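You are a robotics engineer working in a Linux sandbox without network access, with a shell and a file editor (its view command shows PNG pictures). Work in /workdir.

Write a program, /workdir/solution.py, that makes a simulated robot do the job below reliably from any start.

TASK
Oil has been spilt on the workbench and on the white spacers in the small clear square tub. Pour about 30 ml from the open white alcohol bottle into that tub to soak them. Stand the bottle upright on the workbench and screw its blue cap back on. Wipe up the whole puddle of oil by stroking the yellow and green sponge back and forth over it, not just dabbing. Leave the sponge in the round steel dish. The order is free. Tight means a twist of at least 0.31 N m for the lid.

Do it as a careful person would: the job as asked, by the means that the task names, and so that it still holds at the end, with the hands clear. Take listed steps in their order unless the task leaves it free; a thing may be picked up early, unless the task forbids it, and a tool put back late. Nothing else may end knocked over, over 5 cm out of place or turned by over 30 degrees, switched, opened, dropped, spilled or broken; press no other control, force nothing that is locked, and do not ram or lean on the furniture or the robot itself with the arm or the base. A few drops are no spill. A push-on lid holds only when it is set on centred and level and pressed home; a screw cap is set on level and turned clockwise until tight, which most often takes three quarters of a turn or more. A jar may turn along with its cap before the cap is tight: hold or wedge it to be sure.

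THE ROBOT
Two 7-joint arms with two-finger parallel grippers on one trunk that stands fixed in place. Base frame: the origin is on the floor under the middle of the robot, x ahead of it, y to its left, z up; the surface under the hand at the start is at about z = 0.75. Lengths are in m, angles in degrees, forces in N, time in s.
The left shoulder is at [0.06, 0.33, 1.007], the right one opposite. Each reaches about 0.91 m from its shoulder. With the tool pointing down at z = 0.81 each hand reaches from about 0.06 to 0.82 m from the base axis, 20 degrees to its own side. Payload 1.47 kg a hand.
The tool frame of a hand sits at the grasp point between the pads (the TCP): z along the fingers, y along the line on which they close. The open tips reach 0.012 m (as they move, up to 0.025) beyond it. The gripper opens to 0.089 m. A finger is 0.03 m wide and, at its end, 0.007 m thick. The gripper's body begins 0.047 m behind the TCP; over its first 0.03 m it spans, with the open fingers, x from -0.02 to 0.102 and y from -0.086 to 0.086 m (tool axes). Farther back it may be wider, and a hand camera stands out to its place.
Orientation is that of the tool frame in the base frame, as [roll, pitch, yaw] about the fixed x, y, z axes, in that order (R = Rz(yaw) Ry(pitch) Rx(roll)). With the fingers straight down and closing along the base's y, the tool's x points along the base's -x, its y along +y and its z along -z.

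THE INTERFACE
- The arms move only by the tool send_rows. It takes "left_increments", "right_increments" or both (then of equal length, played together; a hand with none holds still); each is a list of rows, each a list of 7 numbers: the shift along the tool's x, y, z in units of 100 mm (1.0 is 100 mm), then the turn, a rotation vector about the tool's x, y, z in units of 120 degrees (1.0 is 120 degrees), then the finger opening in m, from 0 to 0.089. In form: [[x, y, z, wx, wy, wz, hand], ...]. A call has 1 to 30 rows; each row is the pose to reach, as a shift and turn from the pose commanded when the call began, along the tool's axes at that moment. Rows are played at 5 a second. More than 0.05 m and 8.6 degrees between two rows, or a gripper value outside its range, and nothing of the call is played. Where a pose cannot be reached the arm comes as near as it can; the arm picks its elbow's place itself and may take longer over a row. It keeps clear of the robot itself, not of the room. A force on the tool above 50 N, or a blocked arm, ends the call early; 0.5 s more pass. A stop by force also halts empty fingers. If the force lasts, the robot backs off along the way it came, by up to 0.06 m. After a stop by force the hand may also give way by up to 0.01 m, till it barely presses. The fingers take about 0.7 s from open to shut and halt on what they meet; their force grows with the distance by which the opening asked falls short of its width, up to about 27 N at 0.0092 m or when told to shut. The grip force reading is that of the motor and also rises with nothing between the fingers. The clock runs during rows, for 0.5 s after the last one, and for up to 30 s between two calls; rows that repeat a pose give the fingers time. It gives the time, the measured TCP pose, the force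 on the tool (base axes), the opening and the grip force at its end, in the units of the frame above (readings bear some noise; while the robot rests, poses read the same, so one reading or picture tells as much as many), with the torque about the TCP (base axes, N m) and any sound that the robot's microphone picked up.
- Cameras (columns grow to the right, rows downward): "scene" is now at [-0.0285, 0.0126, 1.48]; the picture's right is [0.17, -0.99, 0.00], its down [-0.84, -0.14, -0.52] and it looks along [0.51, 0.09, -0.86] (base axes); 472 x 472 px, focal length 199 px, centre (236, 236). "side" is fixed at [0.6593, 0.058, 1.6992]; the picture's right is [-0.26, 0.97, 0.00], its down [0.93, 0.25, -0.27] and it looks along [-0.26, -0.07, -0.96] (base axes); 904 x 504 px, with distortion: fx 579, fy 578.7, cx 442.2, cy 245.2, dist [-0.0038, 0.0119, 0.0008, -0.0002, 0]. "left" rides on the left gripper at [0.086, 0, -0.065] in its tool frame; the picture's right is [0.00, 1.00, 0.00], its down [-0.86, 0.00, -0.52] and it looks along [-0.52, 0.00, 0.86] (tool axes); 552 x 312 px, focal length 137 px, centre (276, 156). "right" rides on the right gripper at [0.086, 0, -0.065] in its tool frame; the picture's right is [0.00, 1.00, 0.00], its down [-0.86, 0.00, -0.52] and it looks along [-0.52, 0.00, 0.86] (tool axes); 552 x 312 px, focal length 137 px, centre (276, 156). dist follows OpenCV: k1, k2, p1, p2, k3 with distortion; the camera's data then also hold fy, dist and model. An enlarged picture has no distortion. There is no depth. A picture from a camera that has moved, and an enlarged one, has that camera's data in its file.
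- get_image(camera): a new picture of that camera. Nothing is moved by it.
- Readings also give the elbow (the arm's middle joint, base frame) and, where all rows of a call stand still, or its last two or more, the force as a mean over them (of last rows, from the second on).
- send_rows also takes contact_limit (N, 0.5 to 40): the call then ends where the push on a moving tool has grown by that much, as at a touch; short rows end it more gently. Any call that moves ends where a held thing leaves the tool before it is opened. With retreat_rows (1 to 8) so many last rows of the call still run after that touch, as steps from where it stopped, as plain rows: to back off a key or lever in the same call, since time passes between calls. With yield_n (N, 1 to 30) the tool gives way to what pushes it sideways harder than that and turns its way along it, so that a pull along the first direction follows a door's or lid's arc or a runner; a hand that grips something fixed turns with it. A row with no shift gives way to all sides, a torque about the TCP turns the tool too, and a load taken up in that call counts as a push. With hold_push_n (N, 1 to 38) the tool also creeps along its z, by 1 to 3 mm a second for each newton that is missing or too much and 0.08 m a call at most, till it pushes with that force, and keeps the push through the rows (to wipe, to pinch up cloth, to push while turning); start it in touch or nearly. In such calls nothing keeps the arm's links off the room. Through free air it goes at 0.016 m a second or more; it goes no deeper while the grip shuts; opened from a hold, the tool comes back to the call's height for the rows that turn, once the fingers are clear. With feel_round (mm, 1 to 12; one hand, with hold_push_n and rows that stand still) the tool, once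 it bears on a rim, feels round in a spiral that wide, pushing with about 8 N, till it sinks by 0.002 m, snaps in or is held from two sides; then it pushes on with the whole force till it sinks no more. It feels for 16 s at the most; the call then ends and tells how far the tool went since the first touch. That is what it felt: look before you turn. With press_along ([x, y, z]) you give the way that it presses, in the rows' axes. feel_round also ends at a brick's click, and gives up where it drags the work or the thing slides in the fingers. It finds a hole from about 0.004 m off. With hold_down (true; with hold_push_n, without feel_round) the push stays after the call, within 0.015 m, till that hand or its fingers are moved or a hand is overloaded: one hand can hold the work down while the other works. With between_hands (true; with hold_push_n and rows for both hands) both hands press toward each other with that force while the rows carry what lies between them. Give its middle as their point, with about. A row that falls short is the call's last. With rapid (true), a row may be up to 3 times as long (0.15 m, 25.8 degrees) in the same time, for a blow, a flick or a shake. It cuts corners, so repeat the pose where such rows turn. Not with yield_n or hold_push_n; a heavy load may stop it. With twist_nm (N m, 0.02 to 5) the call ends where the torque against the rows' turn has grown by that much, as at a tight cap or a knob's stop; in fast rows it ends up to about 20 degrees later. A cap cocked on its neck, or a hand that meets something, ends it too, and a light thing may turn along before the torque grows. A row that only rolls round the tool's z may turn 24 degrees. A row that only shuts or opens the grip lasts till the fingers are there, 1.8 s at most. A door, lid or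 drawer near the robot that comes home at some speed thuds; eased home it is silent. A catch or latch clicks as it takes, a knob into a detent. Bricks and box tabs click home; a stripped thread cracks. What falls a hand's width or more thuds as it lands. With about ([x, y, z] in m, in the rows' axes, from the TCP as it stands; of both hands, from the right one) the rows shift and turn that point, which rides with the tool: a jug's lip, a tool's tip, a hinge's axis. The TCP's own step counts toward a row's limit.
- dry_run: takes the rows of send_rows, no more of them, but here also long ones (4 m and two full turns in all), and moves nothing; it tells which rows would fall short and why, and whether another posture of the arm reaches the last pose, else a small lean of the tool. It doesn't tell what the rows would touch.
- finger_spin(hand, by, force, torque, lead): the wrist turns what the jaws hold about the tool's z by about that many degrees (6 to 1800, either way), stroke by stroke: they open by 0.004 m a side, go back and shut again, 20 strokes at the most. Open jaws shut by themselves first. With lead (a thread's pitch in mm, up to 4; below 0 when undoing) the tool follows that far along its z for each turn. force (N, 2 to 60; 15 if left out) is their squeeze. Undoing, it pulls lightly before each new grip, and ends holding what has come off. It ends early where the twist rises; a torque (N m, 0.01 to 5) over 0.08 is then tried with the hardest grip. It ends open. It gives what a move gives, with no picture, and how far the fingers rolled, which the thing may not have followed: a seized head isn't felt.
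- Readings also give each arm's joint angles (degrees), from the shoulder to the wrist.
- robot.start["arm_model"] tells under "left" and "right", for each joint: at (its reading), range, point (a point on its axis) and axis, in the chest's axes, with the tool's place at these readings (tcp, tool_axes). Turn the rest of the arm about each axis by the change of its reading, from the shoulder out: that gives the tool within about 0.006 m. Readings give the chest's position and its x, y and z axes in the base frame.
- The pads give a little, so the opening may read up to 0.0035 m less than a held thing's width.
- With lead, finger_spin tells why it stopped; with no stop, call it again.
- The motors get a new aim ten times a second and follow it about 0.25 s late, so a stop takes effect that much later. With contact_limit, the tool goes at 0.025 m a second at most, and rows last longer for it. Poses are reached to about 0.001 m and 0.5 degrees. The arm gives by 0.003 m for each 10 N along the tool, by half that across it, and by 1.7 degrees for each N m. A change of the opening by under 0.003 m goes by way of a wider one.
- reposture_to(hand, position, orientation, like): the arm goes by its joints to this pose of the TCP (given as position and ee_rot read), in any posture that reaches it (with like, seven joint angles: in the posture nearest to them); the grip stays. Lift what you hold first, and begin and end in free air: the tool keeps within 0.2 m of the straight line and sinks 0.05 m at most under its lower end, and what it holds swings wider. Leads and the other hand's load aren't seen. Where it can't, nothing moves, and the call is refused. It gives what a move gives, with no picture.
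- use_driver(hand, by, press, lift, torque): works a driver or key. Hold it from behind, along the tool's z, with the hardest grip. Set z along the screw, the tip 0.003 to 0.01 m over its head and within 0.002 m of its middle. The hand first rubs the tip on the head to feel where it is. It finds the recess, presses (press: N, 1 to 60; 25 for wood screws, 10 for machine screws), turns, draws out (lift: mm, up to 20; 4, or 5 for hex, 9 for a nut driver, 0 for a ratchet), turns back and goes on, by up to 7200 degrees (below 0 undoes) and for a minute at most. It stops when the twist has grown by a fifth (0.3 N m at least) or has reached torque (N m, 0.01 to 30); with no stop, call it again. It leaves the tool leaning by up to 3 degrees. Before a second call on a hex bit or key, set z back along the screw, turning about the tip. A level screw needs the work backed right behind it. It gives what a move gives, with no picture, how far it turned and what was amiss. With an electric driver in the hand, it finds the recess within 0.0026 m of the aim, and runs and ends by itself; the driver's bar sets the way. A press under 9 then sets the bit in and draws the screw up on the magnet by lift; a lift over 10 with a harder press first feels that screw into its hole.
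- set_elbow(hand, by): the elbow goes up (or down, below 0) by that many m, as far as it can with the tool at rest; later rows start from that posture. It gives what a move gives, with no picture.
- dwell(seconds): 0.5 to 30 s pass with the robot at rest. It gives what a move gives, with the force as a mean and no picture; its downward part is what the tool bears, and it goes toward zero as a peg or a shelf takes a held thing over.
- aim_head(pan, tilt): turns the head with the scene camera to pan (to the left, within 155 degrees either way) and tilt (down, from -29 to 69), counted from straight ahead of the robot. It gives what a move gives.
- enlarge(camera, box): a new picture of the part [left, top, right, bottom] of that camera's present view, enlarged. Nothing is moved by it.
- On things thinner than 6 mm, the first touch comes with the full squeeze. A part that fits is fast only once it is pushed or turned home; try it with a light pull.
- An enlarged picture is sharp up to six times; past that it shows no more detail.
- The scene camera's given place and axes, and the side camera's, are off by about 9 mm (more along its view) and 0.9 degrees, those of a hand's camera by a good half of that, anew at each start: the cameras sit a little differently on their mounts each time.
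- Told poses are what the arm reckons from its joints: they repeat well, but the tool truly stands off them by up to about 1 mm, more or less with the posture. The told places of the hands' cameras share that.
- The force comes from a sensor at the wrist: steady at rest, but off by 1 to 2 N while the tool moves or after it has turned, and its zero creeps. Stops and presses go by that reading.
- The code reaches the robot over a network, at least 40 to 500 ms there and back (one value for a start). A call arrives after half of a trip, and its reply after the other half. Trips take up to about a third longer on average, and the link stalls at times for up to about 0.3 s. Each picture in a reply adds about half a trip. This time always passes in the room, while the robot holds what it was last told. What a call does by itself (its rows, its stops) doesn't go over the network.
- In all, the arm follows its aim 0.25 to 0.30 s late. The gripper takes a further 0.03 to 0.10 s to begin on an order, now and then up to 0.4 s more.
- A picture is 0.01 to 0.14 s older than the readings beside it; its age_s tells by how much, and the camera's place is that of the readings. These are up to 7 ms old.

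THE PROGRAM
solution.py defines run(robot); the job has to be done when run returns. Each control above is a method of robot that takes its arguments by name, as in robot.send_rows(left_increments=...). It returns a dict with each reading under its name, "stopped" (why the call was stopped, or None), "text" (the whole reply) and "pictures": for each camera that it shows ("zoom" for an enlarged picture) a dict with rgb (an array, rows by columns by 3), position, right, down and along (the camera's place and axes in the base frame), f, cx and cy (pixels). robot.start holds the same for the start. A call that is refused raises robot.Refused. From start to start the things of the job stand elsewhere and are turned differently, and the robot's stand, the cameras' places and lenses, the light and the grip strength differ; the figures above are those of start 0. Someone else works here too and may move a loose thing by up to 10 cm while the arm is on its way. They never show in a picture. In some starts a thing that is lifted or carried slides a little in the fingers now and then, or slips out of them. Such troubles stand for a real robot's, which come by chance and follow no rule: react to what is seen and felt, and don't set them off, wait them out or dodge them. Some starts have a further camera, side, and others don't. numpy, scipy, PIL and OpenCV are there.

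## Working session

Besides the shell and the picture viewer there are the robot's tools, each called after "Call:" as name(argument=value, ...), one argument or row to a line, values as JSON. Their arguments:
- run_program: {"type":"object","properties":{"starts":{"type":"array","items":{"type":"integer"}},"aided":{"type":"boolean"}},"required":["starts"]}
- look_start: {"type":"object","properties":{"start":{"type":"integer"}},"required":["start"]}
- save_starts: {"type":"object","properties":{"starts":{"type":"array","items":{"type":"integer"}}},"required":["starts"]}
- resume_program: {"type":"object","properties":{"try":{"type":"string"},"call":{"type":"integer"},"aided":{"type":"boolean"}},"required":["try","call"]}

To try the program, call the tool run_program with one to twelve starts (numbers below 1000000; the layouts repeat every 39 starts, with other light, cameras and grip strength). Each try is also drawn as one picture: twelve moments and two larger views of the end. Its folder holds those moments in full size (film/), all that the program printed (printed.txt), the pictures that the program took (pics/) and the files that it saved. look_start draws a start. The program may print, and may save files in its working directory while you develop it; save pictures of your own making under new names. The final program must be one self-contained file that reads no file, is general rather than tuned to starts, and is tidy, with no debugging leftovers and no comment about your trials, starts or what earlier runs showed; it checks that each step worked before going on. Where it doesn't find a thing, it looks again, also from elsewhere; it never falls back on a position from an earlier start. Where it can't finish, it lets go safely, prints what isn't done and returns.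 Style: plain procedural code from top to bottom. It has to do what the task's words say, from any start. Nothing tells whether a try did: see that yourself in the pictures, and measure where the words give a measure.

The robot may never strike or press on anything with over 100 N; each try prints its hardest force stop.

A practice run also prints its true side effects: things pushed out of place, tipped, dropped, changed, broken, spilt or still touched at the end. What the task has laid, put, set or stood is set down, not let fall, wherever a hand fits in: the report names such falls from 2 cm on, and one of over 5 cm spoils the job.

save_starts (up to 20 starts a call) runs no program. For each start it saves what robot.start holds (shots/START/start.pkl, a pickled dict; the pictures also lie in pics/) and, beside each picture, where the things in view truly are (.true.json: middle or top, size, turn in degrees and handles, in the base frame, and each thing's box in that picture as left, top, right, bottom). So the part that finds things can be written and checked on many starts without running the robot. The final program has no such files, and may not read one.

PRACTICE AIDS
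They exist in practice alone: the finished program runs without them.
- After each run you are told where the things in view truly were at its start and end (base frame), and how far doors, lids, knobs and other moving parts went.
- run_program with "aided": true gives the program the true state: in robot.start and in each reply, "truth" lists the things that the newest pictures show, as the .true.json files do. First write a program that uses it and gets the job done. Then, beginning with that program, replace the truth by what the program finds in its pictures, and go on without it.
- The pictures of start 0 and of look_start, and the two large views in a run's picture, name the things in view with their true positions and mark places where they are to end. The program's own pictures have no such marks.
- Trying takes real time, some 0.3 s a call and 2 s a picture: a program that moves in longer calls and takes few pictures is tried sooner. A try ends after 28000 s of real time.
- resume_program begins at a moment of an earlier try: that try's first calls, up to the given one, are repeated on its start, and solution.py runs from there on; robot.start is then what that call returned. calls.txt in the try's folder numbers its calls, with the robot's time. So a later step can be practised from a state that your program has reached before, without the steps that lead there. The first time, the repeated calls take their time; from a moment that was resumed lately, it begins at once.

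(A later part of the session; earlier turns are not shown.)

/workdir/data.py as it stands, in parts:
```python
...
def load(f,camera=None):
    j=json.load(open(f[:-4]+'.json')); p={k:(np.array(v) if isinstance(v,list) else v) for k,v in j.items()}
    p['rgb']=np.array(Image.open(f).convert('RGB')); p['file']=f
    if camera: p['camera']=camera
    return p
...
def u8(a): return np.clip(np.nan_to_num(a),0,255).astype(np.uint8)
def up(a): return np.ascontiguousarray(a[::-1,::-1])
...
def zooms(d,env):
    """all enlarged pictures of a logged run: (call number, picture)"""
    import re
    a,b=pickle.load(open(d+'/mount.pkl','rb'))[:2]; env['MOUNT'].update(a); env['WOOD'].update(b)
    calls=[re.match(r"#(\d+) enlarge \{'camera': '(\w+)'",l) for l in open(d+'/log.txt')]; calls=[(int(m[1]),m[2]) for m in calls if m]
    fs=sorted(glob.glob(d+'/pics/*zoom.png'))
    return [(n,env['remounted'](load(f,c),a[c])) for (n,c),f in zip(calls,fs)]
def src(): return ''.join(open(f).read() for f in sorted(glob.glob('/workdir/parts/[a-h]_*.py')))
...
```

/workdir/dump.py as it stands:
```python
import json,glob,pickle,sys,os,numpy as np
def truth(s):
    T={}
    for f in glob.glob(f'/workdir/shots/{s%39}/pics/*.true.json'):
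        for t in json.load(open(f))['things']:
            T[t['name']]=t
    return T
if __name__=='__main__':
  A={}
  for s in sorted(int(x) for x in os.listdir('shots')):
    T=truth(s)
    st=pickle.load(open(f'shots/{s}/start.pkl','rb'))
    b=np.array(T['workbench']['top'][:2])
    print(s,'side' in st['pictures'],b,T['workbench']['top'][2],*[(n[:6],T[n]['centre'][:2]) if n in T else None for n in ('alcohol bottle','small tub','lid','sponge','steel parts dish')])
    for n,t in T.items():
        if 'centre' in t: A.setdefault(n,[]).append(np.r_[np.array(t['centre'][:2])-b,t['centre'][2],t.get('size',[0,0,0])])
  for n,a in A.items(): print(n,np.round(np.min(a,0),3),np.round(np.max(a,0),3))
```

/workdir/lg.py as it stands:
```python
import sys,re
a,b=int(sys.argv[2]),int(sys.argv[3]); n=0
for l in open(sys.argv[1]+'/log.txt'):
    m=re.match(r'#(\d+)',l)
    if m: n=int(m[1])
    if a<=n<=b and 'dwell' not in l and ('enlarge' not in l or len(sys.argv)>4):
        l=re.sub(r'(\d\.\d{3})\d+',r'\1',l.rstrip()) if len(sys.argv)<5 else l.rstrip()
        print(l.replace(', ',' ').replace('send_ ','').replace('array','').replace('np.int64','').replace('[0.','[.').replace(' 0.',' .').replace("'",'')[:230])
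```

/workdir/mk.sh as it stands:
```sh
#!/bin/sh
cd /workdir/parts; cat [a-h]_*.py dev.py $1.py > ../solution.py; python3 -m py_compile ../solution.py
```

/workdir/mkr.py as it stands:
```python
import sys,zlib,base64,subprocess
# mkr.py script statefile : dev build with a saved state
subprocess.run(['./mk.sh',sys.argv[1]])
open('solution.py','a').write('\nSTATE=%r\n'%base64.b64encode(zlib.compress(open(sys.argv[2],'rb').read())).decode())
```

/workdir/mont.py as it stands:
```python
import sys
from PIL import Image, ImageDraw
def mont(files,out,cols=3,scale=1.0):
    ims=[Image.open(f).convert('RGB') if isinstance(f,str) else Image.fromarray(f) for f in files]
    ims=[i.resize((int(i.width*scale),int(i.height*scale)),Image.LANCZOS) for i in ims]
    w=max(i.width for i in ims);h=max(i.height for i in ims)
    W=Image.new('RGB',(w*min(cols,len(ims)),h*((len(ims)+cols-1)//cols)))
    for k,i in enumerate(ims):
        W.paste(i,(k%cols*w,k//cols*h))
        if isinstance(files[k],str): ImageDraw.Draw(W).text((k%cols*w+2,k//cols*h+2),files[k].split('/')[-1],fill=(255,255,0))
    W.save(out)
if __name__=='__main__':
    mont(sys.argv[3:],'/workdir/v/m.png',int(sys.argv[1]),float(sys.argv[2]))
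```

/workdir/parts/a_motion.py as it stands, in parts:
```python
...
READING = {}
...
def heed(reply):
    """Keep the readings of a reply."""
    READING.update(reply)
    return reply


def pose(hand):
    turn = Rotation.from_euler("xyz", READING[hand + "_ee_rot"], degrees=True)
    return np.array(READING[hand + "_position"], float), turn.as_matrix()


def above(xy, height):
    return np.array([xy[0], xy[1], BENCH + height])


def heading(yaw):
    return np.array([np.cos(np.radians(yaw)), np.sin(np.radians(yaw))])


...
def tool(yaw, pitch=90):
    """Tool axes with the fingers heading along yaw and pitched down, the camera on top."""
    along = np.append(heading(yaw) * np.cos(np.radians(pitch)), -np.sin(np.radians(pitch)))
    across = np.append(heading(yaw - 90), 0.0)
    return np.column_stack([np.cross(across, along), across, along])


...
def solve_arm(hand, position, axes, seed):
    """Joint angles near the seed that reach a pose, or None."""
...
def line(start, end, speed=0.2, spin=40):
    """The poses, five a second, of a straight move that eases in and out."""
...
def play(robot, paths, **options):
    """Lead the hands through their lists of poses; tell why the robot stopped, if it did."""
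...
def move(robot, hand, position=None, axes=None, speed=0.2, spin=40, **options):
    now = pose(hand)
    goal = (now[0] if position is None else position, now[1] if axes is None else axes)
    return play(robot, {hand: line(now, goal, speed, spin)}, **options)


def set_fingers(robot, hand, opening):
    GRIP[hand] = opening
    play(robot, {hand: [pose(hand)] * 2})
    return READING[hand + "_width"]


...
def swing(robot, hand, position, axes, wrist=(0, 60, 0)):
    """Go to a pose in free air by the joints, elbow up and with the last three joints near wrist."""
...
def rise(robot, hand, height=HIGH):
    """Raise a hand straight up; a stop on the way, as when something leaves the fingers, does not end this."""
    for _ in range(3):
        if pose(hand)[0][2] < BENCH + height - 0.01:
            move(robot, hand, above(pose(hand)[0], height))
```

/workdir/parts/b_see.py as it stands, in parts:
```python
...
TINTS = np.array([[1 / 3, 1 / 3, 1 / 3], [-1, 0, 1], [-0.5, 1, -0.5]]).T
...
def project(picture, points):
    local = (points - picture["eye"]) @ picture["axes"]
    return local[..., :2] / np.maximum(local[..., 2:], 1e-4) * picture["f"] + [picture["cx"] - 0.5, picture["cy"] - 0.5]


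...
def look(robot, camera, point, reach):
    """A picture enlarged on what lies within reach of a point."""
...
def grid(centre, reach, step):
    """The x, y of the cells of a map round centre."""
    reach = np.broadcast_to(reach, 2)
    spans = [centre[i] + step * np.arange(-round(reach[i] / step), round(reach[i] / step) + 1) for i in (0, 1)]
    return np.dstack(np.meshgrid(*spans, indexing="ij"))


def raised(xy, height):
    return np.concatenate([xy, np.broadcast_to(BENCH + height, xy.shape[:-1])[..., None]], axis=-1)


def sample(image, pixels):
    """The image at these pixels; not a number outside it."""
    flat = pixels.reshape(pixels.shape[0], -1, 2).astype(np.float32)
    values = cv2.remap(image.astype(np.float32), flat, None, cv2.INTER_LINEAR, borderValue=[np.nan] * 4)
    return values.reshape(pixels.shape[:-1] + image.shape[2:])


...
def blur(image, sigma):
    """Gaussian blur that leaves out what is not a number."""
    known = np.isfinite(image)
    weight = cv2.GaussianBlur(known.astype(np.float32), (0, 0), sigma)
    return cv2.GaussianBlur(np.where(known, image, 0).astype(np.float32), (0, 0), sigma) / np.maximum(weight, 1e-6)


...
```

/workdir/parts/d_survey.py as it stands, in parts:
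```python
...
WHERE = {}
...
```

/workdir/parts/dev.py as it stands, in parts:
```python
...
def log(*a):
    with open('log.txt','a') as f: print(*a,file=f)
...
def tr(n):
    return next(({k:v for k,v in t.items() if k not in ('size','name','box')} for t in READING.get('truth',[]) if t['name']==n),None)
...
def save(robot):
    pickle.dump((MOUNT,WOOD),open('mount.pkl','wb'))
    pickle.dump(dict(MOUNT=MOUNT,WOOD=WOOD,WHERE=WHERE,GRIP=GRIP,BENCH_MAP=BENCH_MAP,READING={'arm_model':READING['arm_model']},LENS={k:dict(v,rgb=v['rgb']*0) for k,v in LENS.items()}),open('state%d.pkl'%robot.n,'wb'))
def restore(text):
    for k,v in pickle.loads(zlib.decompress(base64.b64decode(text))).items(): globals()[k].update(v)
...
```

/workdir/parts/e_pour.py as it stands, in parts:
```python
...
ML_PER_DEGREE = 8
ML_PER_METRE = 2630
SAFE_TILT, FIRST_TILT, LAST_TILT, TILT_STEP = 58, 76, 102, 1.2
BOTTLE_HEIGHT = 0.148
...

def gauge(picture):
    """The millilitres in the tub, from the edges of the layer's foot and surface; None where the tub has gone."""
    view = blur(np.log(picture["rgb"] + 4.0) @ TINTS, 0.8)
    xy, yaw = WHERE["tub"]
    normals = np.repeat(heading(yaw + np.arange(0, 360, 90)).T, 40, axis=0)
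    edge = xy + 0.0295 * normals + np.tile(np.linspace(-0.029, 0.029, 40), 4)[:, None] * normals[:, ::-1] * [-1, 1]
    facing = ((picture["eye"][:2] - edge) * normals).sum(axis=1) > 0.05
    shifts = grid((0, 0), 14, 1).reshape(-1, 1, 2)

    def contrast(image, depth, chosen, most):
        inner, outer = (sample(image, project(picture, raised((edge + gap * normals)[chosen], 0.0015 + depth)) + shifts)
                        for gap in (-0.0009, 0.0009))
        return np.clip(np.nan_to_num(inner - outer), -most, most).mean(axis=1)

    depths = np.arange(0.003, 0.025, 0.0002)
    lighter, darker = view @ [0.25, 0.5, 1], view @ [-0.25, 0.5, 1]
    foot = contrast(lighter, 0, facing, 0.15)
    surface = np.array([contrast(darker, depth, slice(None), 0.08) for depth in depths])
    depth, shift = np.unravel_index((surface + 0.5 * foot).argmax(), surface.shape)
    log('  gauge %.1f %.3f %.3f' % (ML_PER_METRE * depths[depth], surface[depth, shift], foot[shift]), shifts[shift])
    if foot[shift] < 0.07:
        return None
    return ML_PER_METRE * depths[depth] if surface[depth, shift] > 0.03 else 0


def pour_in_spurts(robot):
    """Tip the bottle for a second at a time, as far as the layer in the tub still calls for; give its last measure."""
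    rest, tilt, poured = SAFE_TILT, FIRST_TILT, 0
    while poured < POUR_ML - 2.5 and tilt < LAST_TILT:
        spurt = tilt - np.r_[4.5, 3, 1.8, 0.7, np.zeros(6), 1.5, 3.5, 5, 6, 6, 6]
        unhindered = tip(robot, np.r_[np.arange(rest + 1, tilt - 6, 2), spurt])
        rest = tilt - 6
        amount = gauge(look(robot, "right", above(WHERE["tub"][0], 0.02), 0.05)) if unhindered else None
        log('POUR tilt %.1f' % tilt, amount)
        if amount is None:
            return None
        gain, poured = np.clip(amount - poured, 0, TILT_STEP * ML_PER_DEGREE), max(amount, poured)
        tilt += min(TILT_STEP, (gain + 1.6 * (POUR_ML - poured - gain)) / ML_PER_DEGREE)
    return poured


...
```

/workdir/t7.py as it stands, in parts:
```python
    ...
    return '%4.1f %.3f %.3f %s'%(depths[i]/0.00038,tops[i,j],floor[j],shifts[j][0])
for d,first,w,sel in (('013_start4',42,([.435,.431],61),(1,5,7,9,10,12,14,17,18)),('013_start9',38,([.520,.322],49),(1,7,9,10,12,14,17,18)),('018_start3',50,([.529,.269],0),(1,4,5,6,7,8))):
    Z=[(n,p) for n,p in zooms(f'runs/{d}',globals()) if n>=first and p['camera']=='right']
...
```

Call:
run_program(
  starts=[26,34],
)

```text
start 26: the program ran to its end; ended at 280 s after 124 calls; force stops 0; side effects: sponge is still touched; picture: runs/020_start26/film.png
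truly, at the start (base frame, m): alcohol bottle middle [0.536, 0.165, 0.824], turned -79.0 degrees; small tub middle [0.666, 0.325, 0.771], turned 61.0 degrees; workbench top [0.87, -0.15, 0.75], turned -90.0 degrees; sponge middle [0.611, -0.27, 0.766]; steel parts dish middle [0.738, -0.143, 0.765], turned -158.0 degrees; lid middle [0.56, 0.04, 0.758], turned -90.0 degrees; nylon spacer middle [0.664, 0.326, 0.76], turned 61.0 degrees; nylon spacer middle [0.671, 0.309, 0.76], turned 61.0 degrees; nylon spacer middle [0.682, 0.33, 0.76], turned 61.0 degrees
truly, at the end (base frame, m): alcohol bottle middle [0.558, 0.163, 0.824], turned -78.0 degrees; small tub middle [0.666, 0.325, 0.771], turned 61.0 degrees; workbench top [0.87, -0.15, 0.75], turned -90.0 degrees; sponge middle [0.652, -0.144, 0.863]; steel parts dish middle [0.738, -0.143, 0.765], turned -158.0 degrees; lid middle [0.558, 0.163, 0.894], turned -140.0 degrees; wire offcut middle [0.814, -0.226, 0.751], turned -33.0 degrees; wire offcut middle [0.785, -0.31, 0.751], turned -69.0 degrees; iron cord middle [0.867, -0.06, 0.757]; green motor driver board middle [0.85, -0.305, 0.775], turned -90.0 degrees; bench scale tare button middle [0.774, 0.08, 0.769], slid to -0.0 (shut 0.0, open 0.002); board holder middle [0.85, -0.305, 0.763], turned -90.0 degrees; sprung jaw of the board holder middle [0.85, -0.343, 0.769], slid to 0.0038 (shut 0.0, open 0.014); soldering iron middle [0.971, -0.17, 0.792], turned -90.0 degrees; iron stand middle [0.96, -0.17, 0.779], turned -90.0 degrees; bench scale middle [0.86, 0.135, 0.759], turned -90.0 degrees
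truly, parts that move: sprung jaw of the board holder slides from 0 (shut) to 14 (open) mm: 3.8 at the start, 3.8 to 3.8 on the way, 3.8 at the end; rotary tool switch slides from 0 (shut) to 10 (open) mm: 0 at the start, 0 to 0 on the way, 0 at the end; checker button slides from 0 (shut) to 2 (open) mm: -0 at the start, -0 to -0 on the way, -0 at the end; bench scale tare button slides from 0 (shut) to 2 (open) mm: -0 at the start, -0 to -0 on the way, -0 at the end; charger switch slides from 0 (shut) to 10 (open) mm: 0 at the start, 0 to 0 on the way, 0 at the end; top drawer unit drawer slides from 0 (shut) to 455 (open) mm: 0 at the start, 0 to 0 on the way, 0 at the end
poured 28.40400000000001
tight True

start 34: the program ran to its end; ended at 330 s after 123 calls; force stops 0; side effects: sponge is still touched; picture: runs/020_start34/film.png
truly, at the start (base frame, m): alcohol bottle middle [0.489, 0.332, 0.824], turned 144.0 degrees; small tub middle [0.444, 0.431, 0.771], turned -111.0 degrees; workbench top [0.77, -0.1, 0.75], turned -90.0 degrees; sponge middle [0.482, -0.293, 0.766]; steel parts dish middle [0.616, 0.022, 0.765], turned 178.0 degrees; lid middle [0.46, 0.09, 0.758], turned -90.0 degrees; nylon spacer middle [0.428, 0.424, 0.76], turned -111.0 degrees; nylon spacer middle [0.446, 0.43, 0.76], turned -111.0 degrees; nylon spacer middle [0.437, 0.447, 0.76], turned -111.0 degrees; bench scale tare button middle [0.674, 0.13, 0.769], slid to -0.0 (shut 0.0, open 0.002)
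truly, at the end (base frame, m): alcohol bottle middle [0.519, 0.201, 0.824], turned 122.0 degrees; small tub middle [0.444, 0.431, 0.771], turned -111.0 degrees; workbench top [0.77, -0.1, 0.75], turned -90.0 degrees; sponge middle [0.53, 0.023, 0.863]; steel parts dish middle [0.616, 0.022, 0.765], turned 178.0 degrees; lid middle [0.519, 0.201, 0.894], turned -106.0 degrees; bench scale tare button middle [0.674, 0.13, 0.769], slid to -0.0 (shut 0.0, open 0.002); iron cord middle [0.767, -0.01, 0.757]; bench scale middle [0.76, 0.185, 0.759], turned -90.0 degrees; checker button middle [0.682, 0.322, 0.768], slid to -0.0 (shut 0.0, open 0.002); flux brush middle [0.842, 0.075, 0.754], turned -8.0 degrees; soldering iron middle [0.871, -0.12, 0.792], turned -90.0 degrees; board holder middle [0.75, -0.255, 0.763], turned -90.0 degrees; green motor driver board middle [0.75, -0.255, 0.775], turned -90.0 degrees; pack checker middle [0.716, 0.322, 0.769], turned -90.0 degrees; iron stand middle [0.86, -0.12, 0.779], turned -90.0 degrees
truly, parts that move: bench scale tare button slides from 0 (shut) to 2 (open) mm: -0 at the start, -0 to -0 on the way, -0 at the end; sprung jaw of the board holder slides from 0 (shut) to 14 (open) mm: 3.8 at the start, 3.8 to 3.8 on the way, 3.8 at the end; rotary tool switch slides from 0 (shut) to 10 (open) mm: 0 at the start, 0 to 0 on the way, 0 at the end; checker button slides from 0 (shut) to 2 (open) mm: -0 at the start, -0 to -0 on the way, -0 at the end; charger switch slides from 0 (shut) to 10 (open) mm: 0 at the start, 0 to 0 on the way, 0 at the end; top drawer unit drawer slides from 0 (shut) to 455 (open) mm: 0 at the start, 0 to 0 on the way, 0 at the end; sanding drum turns from 0 (shut) to 360 (open) degrees: -0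 at the start, -0 to -0 on the way, -0 at the end
poured 27.87800000000001
tight True
```

```bash
cd /workdir && cat > pourlog.sh <<'E'
#!/bin/sh
for d in "$@"; do echo -n "$d: "; grep -A1 '  gauge' $d/log.txt | awk '/gauge/{g=$2; f=$3; ft=$4} /POUR/{ if ($4+0>0) printf "%s>%s(%s %s) ",$3,g,f,ft; else {n++; if(f>m)m=f; if(ft<l||l==0)l=ft}} END{printf " empty:%d max %s foot %s\n",n,m,l}'; done
E
chmod +x pourlog.sh; ./pourlog.sh runs/020*; python3 lg.py runs/020_start34 92 130 | cut -c1-170; python3 - <<'E'
from data import *
exec(src())
fs=[]
for d in sorted(glob.glob('runs/020*')):
    Z=zooms(d,globals())
    fs+=[d+'/scale.png']+[p['file'] for n,p in Z if p['camera']=='scene'][-2:]+[Z[-1][1]['file']]
mont(fs,'v/m.png',4,0.65)
E
```

```text
runs/020_start26: 85.6>22.6(0.059 0.133) 86.4>28.4(0.061 0.138)  empty:8 max 0.011 foot 0.126
runs/020_start34: 85.6>26.8(0.040 0.149) 85.5>27.9(0.040 0.149)  empty:8 max 0.010 foot 0.127
#92  t 243.9 L [.519 .202 .913] [-180 0 -123] F [.1 -0.1 .1] Mz -0.04 w 29.7 28.1 q [-2 4 18 120 -2 54 -105]
#93  t 245.3 L [.520 .202 .913] [-180 0 -125] F [.4 -1.3 .2] Mz .49 w 29.7 27.9 q [-2 4 18 120 -1 54 -107]
== tighten_cap -> True
#94  t 247.1 L [.520 .201 .913] [-180 0 -125] F [.1 -0.4 .0] Mz .0 w 54.3 .0 q [-2 5 18 120 -1 54 -108]
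#95  t 249.0 L [.519 .201 1.000] [-180 0 -125] F [-0.2 -0.4 -0.1] Mz .0 w 54.3 .1 q [-2 0 18 111 0 68 -109]
#96  t 250.8 R [.515 .198 .819] [180 60 -147] F [-0.1 -0.1 -0.1] Mz .01 w 88.8 .0 q [88 57 -42 111 7 -30 -142]
#97  t 253.1 R [.443 .150 .869] [180 60 -147] F [.0 .1 -0.1] Mz -0.01 w 88.8 .2 q [105 43 -50 132 11 -32 -146]
#98  t 255.1 R [.443 .15 1.000] [180 60 -147] F [-0.2 .2 .1] Mz -0.03 w 88.8 .1 q [125 28 -73 132 10 -15 -156]
#99 repos  t 259.6 R [.529 -0.240 1.100] [180 -10 0] F [-1.1 -1.1 -1.5] Mz .04 w 88.8 .0 q [11 -8 0 106 -2 71 12]
#100 repos  t 263.2 L [.53 .24 1.099] [180 -10 0] F [-0.3 -2.7 1.6] Mz .06 w 54.3 .1 q [9 -8 2 106 -1 71 12]
== cap_bottle -> True
#102  t 265.2 R [.529 -0.239 1.100] [180 -10 0] F [-1.0 -1.3 -1.5] Mz .04 w 88.8 .1 q [11 -8 0 106 -2 71 12]
#103 repos  t 268.1 R [.481 -0.294 1.000] [180 0 80] F [-0.9 -0.8 -1.3] Mz .0 w 88.8 .1 q [8 -10 -3 122 0 67 -74]
#104  t 270.1 R [.482 -0.294 .845] [-180 0 80] F [-1.0 -0.8 -1.1] Mz .01 w 88.8 .0 q [8 2 -3 136 0 41 -75]
  spot sponge right .02 .80 [ .482 -0.293] 80
#106 {contact_limit: 5} t 274.4 R [.482 -0.293 .786] [180 0 80] F [.1 -0.1 .2] Mz .0 w 88.8 .2 q [8 10 -3 138 1 31 -76]
#107  t 277.0 R [.483 -0.293 .789] [180 0 80] F [-0.5 -0.4 4.2] Mz .0 w 46.4 6.2 q [8 10 -3 138 0 31 -75]
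#108  t 279.0 R [.481 -0.293 .833] [180 0 80] F [.0 .0 -0.3] Mz .0 w 45.9 5.0 q [8 3 -3 137 0 39 -76]
== pick_sponge -> None
== plan_wiping -> (15 [[([ .502 -0.040]) ([.480 .041])] [([ .518 -0.036 ]) ([.496 .045])]])
#109  t 282.1 R [.492 .001 .829] [180 0 15] F [-0.2 -0.4 -0.3] Mz .0 w 45.9 5.2 q [34 23 3 109 -1 47 23]
#110  t 284.2 R [.492 .000 .789] [-180 0 15] F [-0.5 -0.7 4.4] Mz .0 w 46.4 7.2 q [34 27 3 110 -2 41 23]
#111 {hold_push_n: 5} t 291.2 R [.493 -0.002 .786] [179 0 15] F [.7 -3.9 5.4] Mz .0 w 46.4 7.3 q [34 28 3 110 -3 41 24]
#112 {hold_push_n: 5} t 298.3 R [.493 -0.002 .786] [179 0 15] F [.8 -3.6 5.0] Mz .0 w 46.4 7.0 q [33 28 3 110 -3 41 25]
#113 {hold_push_n: 5} t 302.3 R [.494 -0.003 .786] [179 0 15] F [.2 -4.0 5.1] Mz .01 w 46.4 7.5 q [33 28 4 110 -3 41 25]
#114  t 303.9 R [.490 -0.000 .827] [180 0 15] F [-0.4 -0.4 -0.4] Mz -0.01 w 45.9 5.1 q [33 23 4 109 -3 46 24]
== stroke -> True
#115  t 305.1 R [.507 .004 .830] [-180 0 15] F [-0.3 -0.3 -0.7] Mz .0 w 45.9 5.4 q [32 25 4 105 -2 48 23]
#116  t 307.1 R [.508 .005 .789] [-180 0 15] F [-1.4 -1.0 4.0] Mz .01 w 46.4 7.1 q [32 30 4 106 -3 42 23]
#117 {hold_push_n: 5} t 314.1 R [.509 .001 .786] [180 0 15] F [.8 -3.8 5.3] Mz .0 w 46.4 6.9 q [32 30 4 107 -3 42 24]
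#118 {hold_push_n: 5} t 321.2 R [.508 .001 .786] [180 0 15] F [.4 -3.7 5.3] Mz .0 w 46.4 7.2 q [32 30 4 107 -4 42 24]
#119 {hold_push_n: 5} t 325.2 R [.508 .001 .786] [180 0 15] F [.3 -3.6 5.1] Mz .0 w 46.4 6.9 q [31 30 5 107 -4 42 24]
#120  t 326.7 R [.506 .003 .827] [180 0 15] F [-0.1 -0.2 -0.6] Mz -0.01 w 45.9 5.4 q [31 26 5 106 -3 47 24]
== stroke -> True
#121  t 328.3 R [.529 .023 .889] [180 0 0] F [-0.1 -0.1 -0.6] Mz .0 w 45.9 5.1 q [34 26 3 93 -1 59 38]
  spot dish right .02 .69 [.616 .020] 0
```

View /workdir/v/m.png

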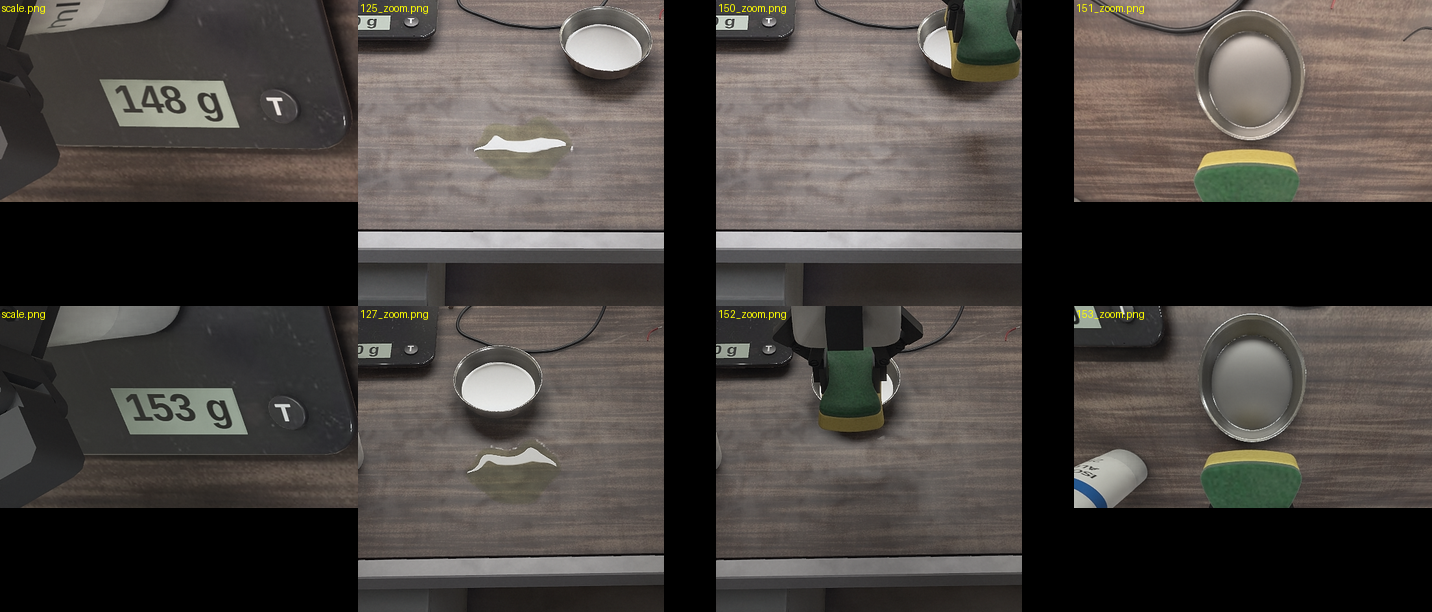

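```bash
cd /workdir && cat >> data.py <<'E'
def gauged(d,env):
    """(picture, tub, amount, shift) of each gauge call"""
    import re
    Z=dict(zooms(d,env)); out=[]
    for l in open(d+'/log.txt'):
        m=re.match(r'#(\d+)',l)
        if m: n=int(m[1])
        m=re.match(r'  spot tub \w+ \S+ \S+ \[(.*)\] (\S+)',l)
        if m: tub=np.array(m[1].split(),float),float(m[2])
        m=re.match(r'  gauge (\S+) (\S+) (\S+) \[\[(.*)\]\]',l)
        if m: out.append((Z[n],tub,float(m[1]),np.array(m[4].split(),float)))
    return out
E
cat > t9.py <<'E'
from data import *
import sys
exec(src())
out=[]
for d in sys.argv[2:]:
    for now,w,a,sh in gauged(d,globals())[-int(sys.argv[1]):]:
        c=project(now,above(w[0],0.008)).astype(int); o=c-[140,95]
        im=u8(now['rgb']*130.0/np.median(now['rgb']))
        im=cv2.resize(np.pad(im,((0,60),(0,0),(0,0)))[o[1]:o[1]+200,o[0]:o[0]+280],None,fx=1.7,fy=1.7,interpolation=cv2.INTER_CUBIC)
        for z,col in ((0.0015,(255,0,0)),(0.0015+a/2630,(0,255,0))):
            for k in range(4):
                q=(project(now,above(w[0]+0.0295*2**.5*heading(w[1]+45+90*k),z))+sh-o+0.5)*1.7
                cv2.circle(im,tuple(int(v) for v in q),2,col,-1)
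        out.append(im)
mont(out,'v/m.png',3)
E
python3 t9.py 3 runs/020*
```

```text
(no output)
```

View /workdir/v/m.png

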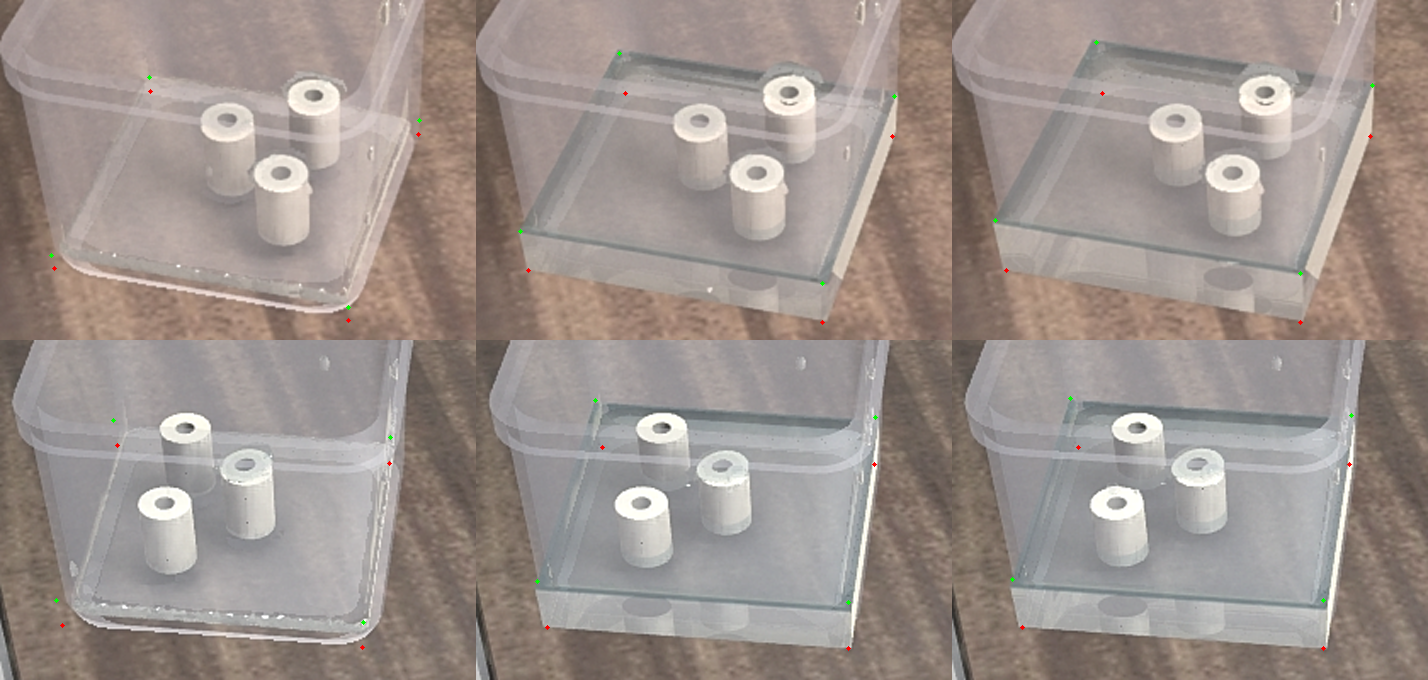

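```bash
cd /workdir && cat > t10.py <<'E'
from data import *
import sys
exec(src())
import matplotlib
E
cat > t10.py <<'E'
from data import *
import sys
exec(src())
cases=[]
for d,last,w,g,a,sh in (('013_start4',85,([.435,.431],61),37,36.3,(-1,0)),('013_start9',81,([.520,.322],49),33,34.2,(0,3)),('018_start3',66,([.529,.269],0),37,35.8,(2,-2))):
    cases.append((dict(zooms('runs/'+d,globals()))[last],(np.array(w[0]),w[1]),a,np.array(sh),g))
for d,g in (('020_start26',26),('020_start34',21)):
    cases.append(gauged('runs/'+d,globals())[-1]+(g,))
im=np.full((600,1000,3),255,np.uint8)
for k,(p,(xy,yaw),a,sh,g) in enumerate(cases):
    view=np.log(p["rgb"] + 4.0) @ TINTS
    normals = np.repeat(heading(yaw + np.arange(0, 360, 90)).T, 40, axis=0)
    edge = xy + 0.0295 * normals + np.tile(np.linspace(-0.029, 0.029, 40), 4)[:, None] * normals[:, ::-1] * [-1, 1]
    face=((p["eye"][:2] - edge) * normals).sum(axis=1); facing=face>face.max()-1e-3
    hs=np.arange(-0.003,0.02,0.00005)
    prof=np.array([sample(view,project(p,raised(edge[facing],0.0015+h))+sh).mean(0) for h in hs])
    for c,col in enumerate(((0,0,0),(0,0,255),(0,160,0))):
        v=prof[:,c]-prof[:,c].mean()
        cv2.polylines(im,[np.c_[(hs+0.003)*43000,60+120*k-v*(200,400,800)[c]].astype(np.int32)],False,col)
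    for h in (0,a/2630): cv2.line(im,(int((h+0.003)*43000),120*k+10),(int((h+0.003)*43000),120*k+110),(255,0,0))
    sl=ndimage.gaussian_filter1d(prof[:,0],6,order=1)
    foot=hs[np.argmax(sl*(abs(hs)<0.0015))]; top=hs[np.argmin(sl*(abs(hs-a/2630)<0.0015))]
    print(g,'coarse %.1f'%(3481*(a/2630-0.0035)),'fine %.1f'%(3481*(top-foot-0.0035)),'depth %.2f'%(1000*(top-foot)),p['f'])
Image.fromarray(im).save('v/m.png')
E
python3 t10.py
```

```text
37 coarse 35.9 fine -12.2 depth 0.00 722.8
33 coarse 33.1 fine -12.2 depth 0.00 718.5
37 coarse 35.2 fine 34.8 depth 13.50 718.5
26 coarse 25.4 fine 23.0 depth 10.10 804.6
21 coarse 24.7 fine 19.3 depth 9.05 811.2
```

View /workdir/v/m.png

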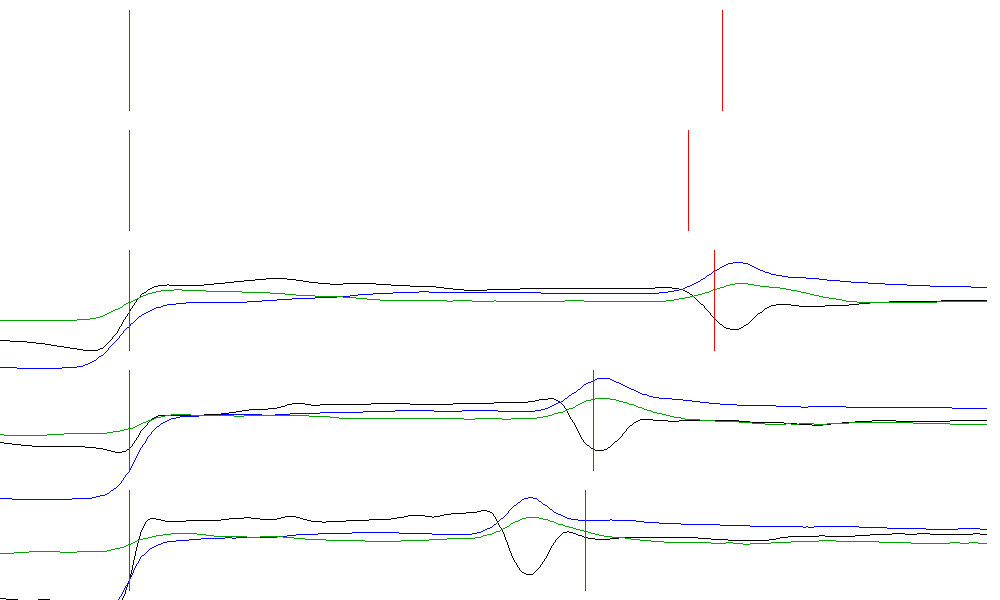

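```bash
cd /workdir && python3 - <<'E'
p='parts/e_pour.py'; s=open(p).read()
a=s.index('def gauge'); b=s.index('def pour_in_spurts')
s=s[:a]+'''def gauge(picture):
    """The millilitres in the tub, from the height of the dark line at the liquid's surface; None if the tub has gone."""
    view = blur(np.log(picture["rgb"] + 4.0) @ TINTS, 0.8)
    pale, dark = view @ [0.25, 0.5, 1], view @ [-0.25, 0.5, 1]
    xy, yaw = WHERE["tub"]
    normals = np.repeat(heading(yaw + np.arange(0, 360, 90)).T, 40, axis=0)
    walls = xy + TUB_WIDTH / 2 * (normals + np.tile(np.linspace(-1, 1, 40), 4)[:, None] * normals[:, ::-1] * [-1, 1])
    facing = ((picture["eye"][:2] - walls) * normals).sum(axis=1) > 0.05
    shifts = grid((0, 0), 14, 1).reshape(-1, 1, 2)

    def round_walls(image, level, shift, outward=0.0):
        return sample(image, project(picture, raised(walls + outward * normals, level)) + shift)

    def contrast(image, level, most):
        inner, outer = (round_walls(image, level, shifts, outward) for outward in (-0.0009, 0.0009))
        return np.clip(np.nan_to_num(inner - outer), -most, most)

    levels = np.arange(TUB_FLOOR, 0.026, 0.0003)
    foot = contrast(pale, 0.0015, 0.15)[:, facing].mean(axis=1)
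    surface = np.array([contrast(dark, level, 0.08).mean(axis=1) for level in levels])
    i, j = np.unravel_index((surface + 0.5 * foot).argmax(), surface.shape)
    levels = levels[i] + np.arange(-0.002, 0.002, 0.0001)
    level = max(levels, key=lambda level: np.nanmean(round_walls(dark, level, shifts[j])[facing]))
    log('  gauge %.1f %.3f %.3f' % (1e6 * TUB_WIDTH ** 2 * (level - TUB_FLOOR), surface[i, j], foot[j]), shifts[j])
    if foot[j] < 0.07:
        return None
    return 1e6 * TUB_WIDTH ** 2 * (level - TUB_FLOOR) if surface[i, j] > 0.028 else 0


'''+s[b:]
s=s.replace('ML_PER_METRE = 2630\n','TUB_WIDTH, TUB_FLOOR = 0.059, 0.005\n')
open(p,'w').write(s)
E
cat > t10.py <<'E'
from data import *
exec(src()); log=print
cases=[]
for d,last,w,g in (('013_start4',85,([.435,.431],61),37),('013_start9',81,([.520,.322],49),33),('018_start3',66,([.529,.269],0),37)):
    cases.append((dict(zooms('runs/'+d,globals()))[last],(np.array(w[0]),w[1]),g))
for d,g in (('020_start26',26),('020_start34',21)):
    cases.append(gauged('runs/'+d,globals())[-1][:2]+(g,))
for p,w,g in cases:
    WHERE['tub']=w; print(g,end=''); gauge(p)
for dx in ((0.02,0),(0,0.02),(0,-0.02),(0.04,0),(0,-0.05),(0,-0.09),(-0.07,0)):
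    WHERE['tub']=w[0]-dx,w[1]; print(dx,end=''); gauge(p)
E
python3 t10.py; cat > t11.py <<'E'
from data import *
import sys,re
exec(src())
out=[]
for d in sys.argv[1:]:
    st=pickle.load(open(sorted(glob.glob(d+'/state*.pkl'),key=os.path.getmtime)[0],'rb')); oil=st['BENCH_MAP']['oil']
    S=[p for n,p in zooms(d,globals()) if p['camera']=='scene'][-2:]
    cells=grid(oil.mean(0),0.08,0.0004)
    a,b=[sample(p['rgb'],project(p,raised(cells,0.0))) for p in S]
    m=np.zeros(a.shape[:2],np.uint8)
    for q in np.round((oil-cells[0,0])/0.0004).astype(int): m[q[0]-2:q[0]+3,q[1]-2:q[1]+3]=1
    a=u8(a*1.3); cv2.drawContours(a,cv2.findContours(m,0,1)[0],-1,(255,0,0),1)
    out+=[up(a),up(u8((b-b.mean())*3+128))]
mont(out,'v/m.png',4,0.9)
E
python3 t11.py runs/020*
```

```text
37  gauge 37.2 0.065 0.148 [[-1  0]]
33  gauge 33.8 0.049 0.146 [[0 3]]
37  gauge 36.9 0.068 0.142 [[ 2 -2]]
26  gauge 26.5 0.064 0.133 [[0 5]]
21  gauge 20.2 0.041 0.150 [[1 6]]
(0.02, 0)  gauge 19.1 0.030 0.113 [[13 -9]]
(0, 0.02)  gauge 51.2 0.043 0.003 [[ -8 -10]]
(0, -0.02)  gauge -7.0 0.014 0.006 [[12  2]]
(0.04, 0)  gauge 56.7 0.014 0.011 [[-6  4]]
(0, -0.05)  gauge 29.6 0.013 0.024 [[-11  -8]]
(0, -0.09)  gauge 18.1 0.005 0.004 [[14 13]]
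(-0.07, 0)  gauge -5.6 0.012 0.000 [[-14   3]]
```

View /workdir/v/m.png

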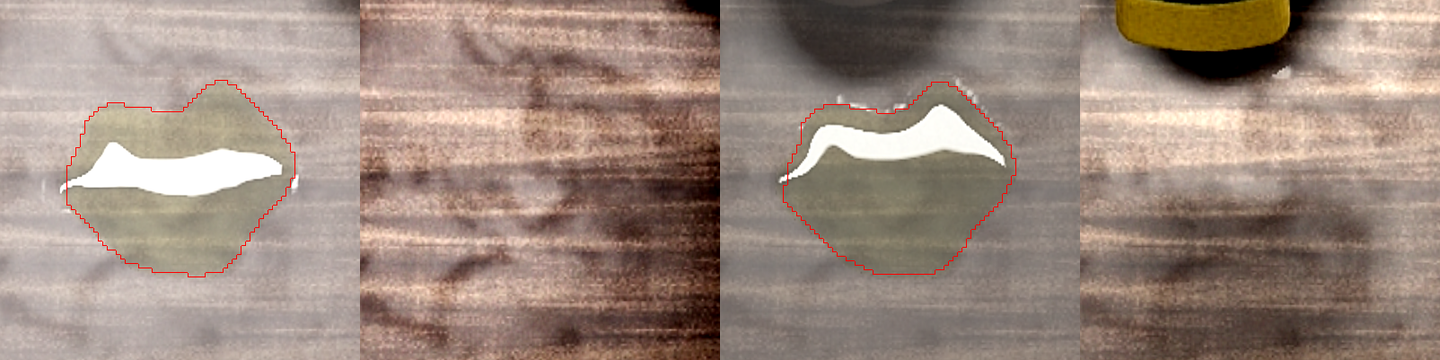

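```bash
cd /workdir && cat > parts/s6.py <<'E'
def show(tag):
    s,d=tr('sponge'),tr('steel parts dish')
    print(tag,'tcp %.3f'%pose('right')[0][2],'F',READING['right_contact_force'],'g',READING['right_grasp_force'],s and (s['centre'],[c[2] for c in s['corners']],s['top_z']),d and (d['centre'],d['tilt']))
def main(robot):
    restore(STATE); heed(robot.start)
    xy=WHERE['dish'][0]
    swing(robot,'left',above(xy+[-0.03,0.26],0.14),tool(-80,35),wrist=(60,-30,0))
    snap=lambda: look(robot,'left',above(xy,0.03),0.065)
    move(robot,'right',above(xy,0.1),tool(0))
    set_fingers(robot,'right',0.028); show('squeezed'); snap()
    for z in (0.065,0.055,0.047,0.04,0.034):
        move(robot,'right',above(xy,z),tool(0),speed=0.05); show('down')
        play(robot,{'right':[(above(xy,z),tool(0,90+a)) for a in (6,12,12,6,0,-6,-12,-12,-6,0)]}); show('rock')
    snap()
    set_fingers(robot,'right',0.072); show('open')
    rise(robot,'right',0.1); show('up'); snap()
    set_fingers(robot,'right',0.03)
    for z in (0.06,0.05,0.042,0.037):
        move(robot,'right',above(xy,z),tool(0),speed=0.05); show('press')
    snap()
    rise(robot,'right',0.1); show('up'); snap()
E
ls runs/020_start26/state*; python3 mkr.py s6 runs/020_start26/state124.pkl; tail -1 runs/020_start26/calls.txt
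```

```text
runs/020_start26/state101.pkl
runs/020_start26/state124.pkl
runs/020_start26/state15.pkl
runs/020_start26/state71.pkl
122 280.1 s enlarge
```

Call:
resume_program(
  try="020_start26",
  call=124,
  aided=true,
)

```text
refused: call: 1 to 122 in that try
```

Call:
resume_program(
  try="020_start26",
  call=122,
  aided=true,
)

```text
start 26: the program ran to its end; ended at 275 s after 0 calls; force stops 0; side effects: sponge is still touched; picture: runs/021_start26/film.png
truly, at the start (base frame, m): alcohol bottle middle [0.536, 0.165, 0.824], turned -79.0 degrees; small tub middle [0.666, 0.325, 0.771], turned 61.0 degrees; workbench top [0.87, -0.15, 0.75], turned -90.0 degrees; sponge middle [0.611, -0.27, 0.766]; steel parts dish middle [0.738, -0.143, 0.765], turned -158.0 degrees; lid middle [0.56, 0.04, 0.758], turned -90.0 degrees; nylon spacer middle [0.664, 0.326, 0.76], turned 61.0 degrees; nylon spacer middle [0.671, 0.309, 0.76], turned 61.0 degrees; nylon spacer middle [0.682, 0.33, 0.76], turned 61.0 degrees
truly, at the end (base frame, m): alcohol bottle middle [0.558, 0.163, 0.824], turned -79.0 degrees; small tub middle [0.666, 0.325, 0.771], turned 61.0 degrees; workbench top [0.87, -0.15, 0.75], turned -90.0 degrees; sponge middle [0.652, -0.144, 0.862]; steel parts dish middle [0.738, -0.143, 0.765], turned -158.0 degrees; lid middle [0.558, 0.163, 0.894], turned -140.0 degrees; wire offcut middle [0.814, -0.226, 0.751], turned -33.0 degrees; wire offcut middle [0.785, -0.31, 0.751], turned -69.0 degrees; iron cord middle [0.867, -0.06, 0.757]; green motor driver board middle [0.85, -0.305, 0.775], turned -90.0 degrees; bench scale tare button middle [0.774, 0.08, 0.769], slid to -0.0 (shut 0.0, open 0.002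); board holder middle [0.85, -0.305, 0.763], turned -90.0 degrees; sprung jaw of the board holder middle [0.85, -0.343, 0.769], slid to 0.0038 (shut 0.0, open 0.014); soldering iron middle [0.971, -0.17, 0.792], turned -90.0 degrees; iron stand middle [0.96, -0.17, 0.779], turned -90.0 degrees; bench scale middle [0.86, 0.135, 0.759], turned -90.0 degrees
truly, parts that move: sprung jaw of the board holder slides from 0 (shut) to 14 (open) mm: 3.8 at the start, 3.8 to 3.8 on the way, 3.8 at the end; rotary tool switch slides from 0 (shut) to 10 (open) mm: 0 at the start, 0 to 0 on the way, 0 at the end; checker button slides from 0 (shut) to 2 (open) mm: -0 at the start, -0 to -0 on the way, -0 at the end; bench scale tare button slides from 0 (shut) to 2 (open) mm: -0 at the start, -0 to -0 on the way, -0 at the end; charger switch slides from 0 (shut) to 10 (open) mm: 0 at the start, 0 to 0 on the way, 0 at the end; top drawer unit drawer slides from 0 (shut) to 455 (open) mm: 0 at the start, 0 to 0 on the way, 0 at the end
EXC RuntimeError('the left hand does not reach [0.71 0.12 0.89]')
```

```bash
cd /workdir && sed -i "s/above(xy+\[-0.03,0.26\],0.14),tool(-80,35),wrist=(60,-30,0)/above(xy+[-0.15,0.17],0.16),tool(-50,55),wrist=(0,20,0)/" parts/s6.py && python3 - <<'E'
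from data import *
exec(src())
READING.update(pickle.load(open('shots/0/start.pkl','rb')))
p=above(np.array([0.738,-0.143])+[-0.15,0.17],0.16)
print(solve_arm('left',p,tool(-50,55),[30,0,0,120,0,20,0]))
E
python3 mkr.py s6 runs/020_start26/state124.pkl
```

```text
[ 21.694   14.9589   8.6914 120.485   39.5091  14.8608 -56.3231]
```

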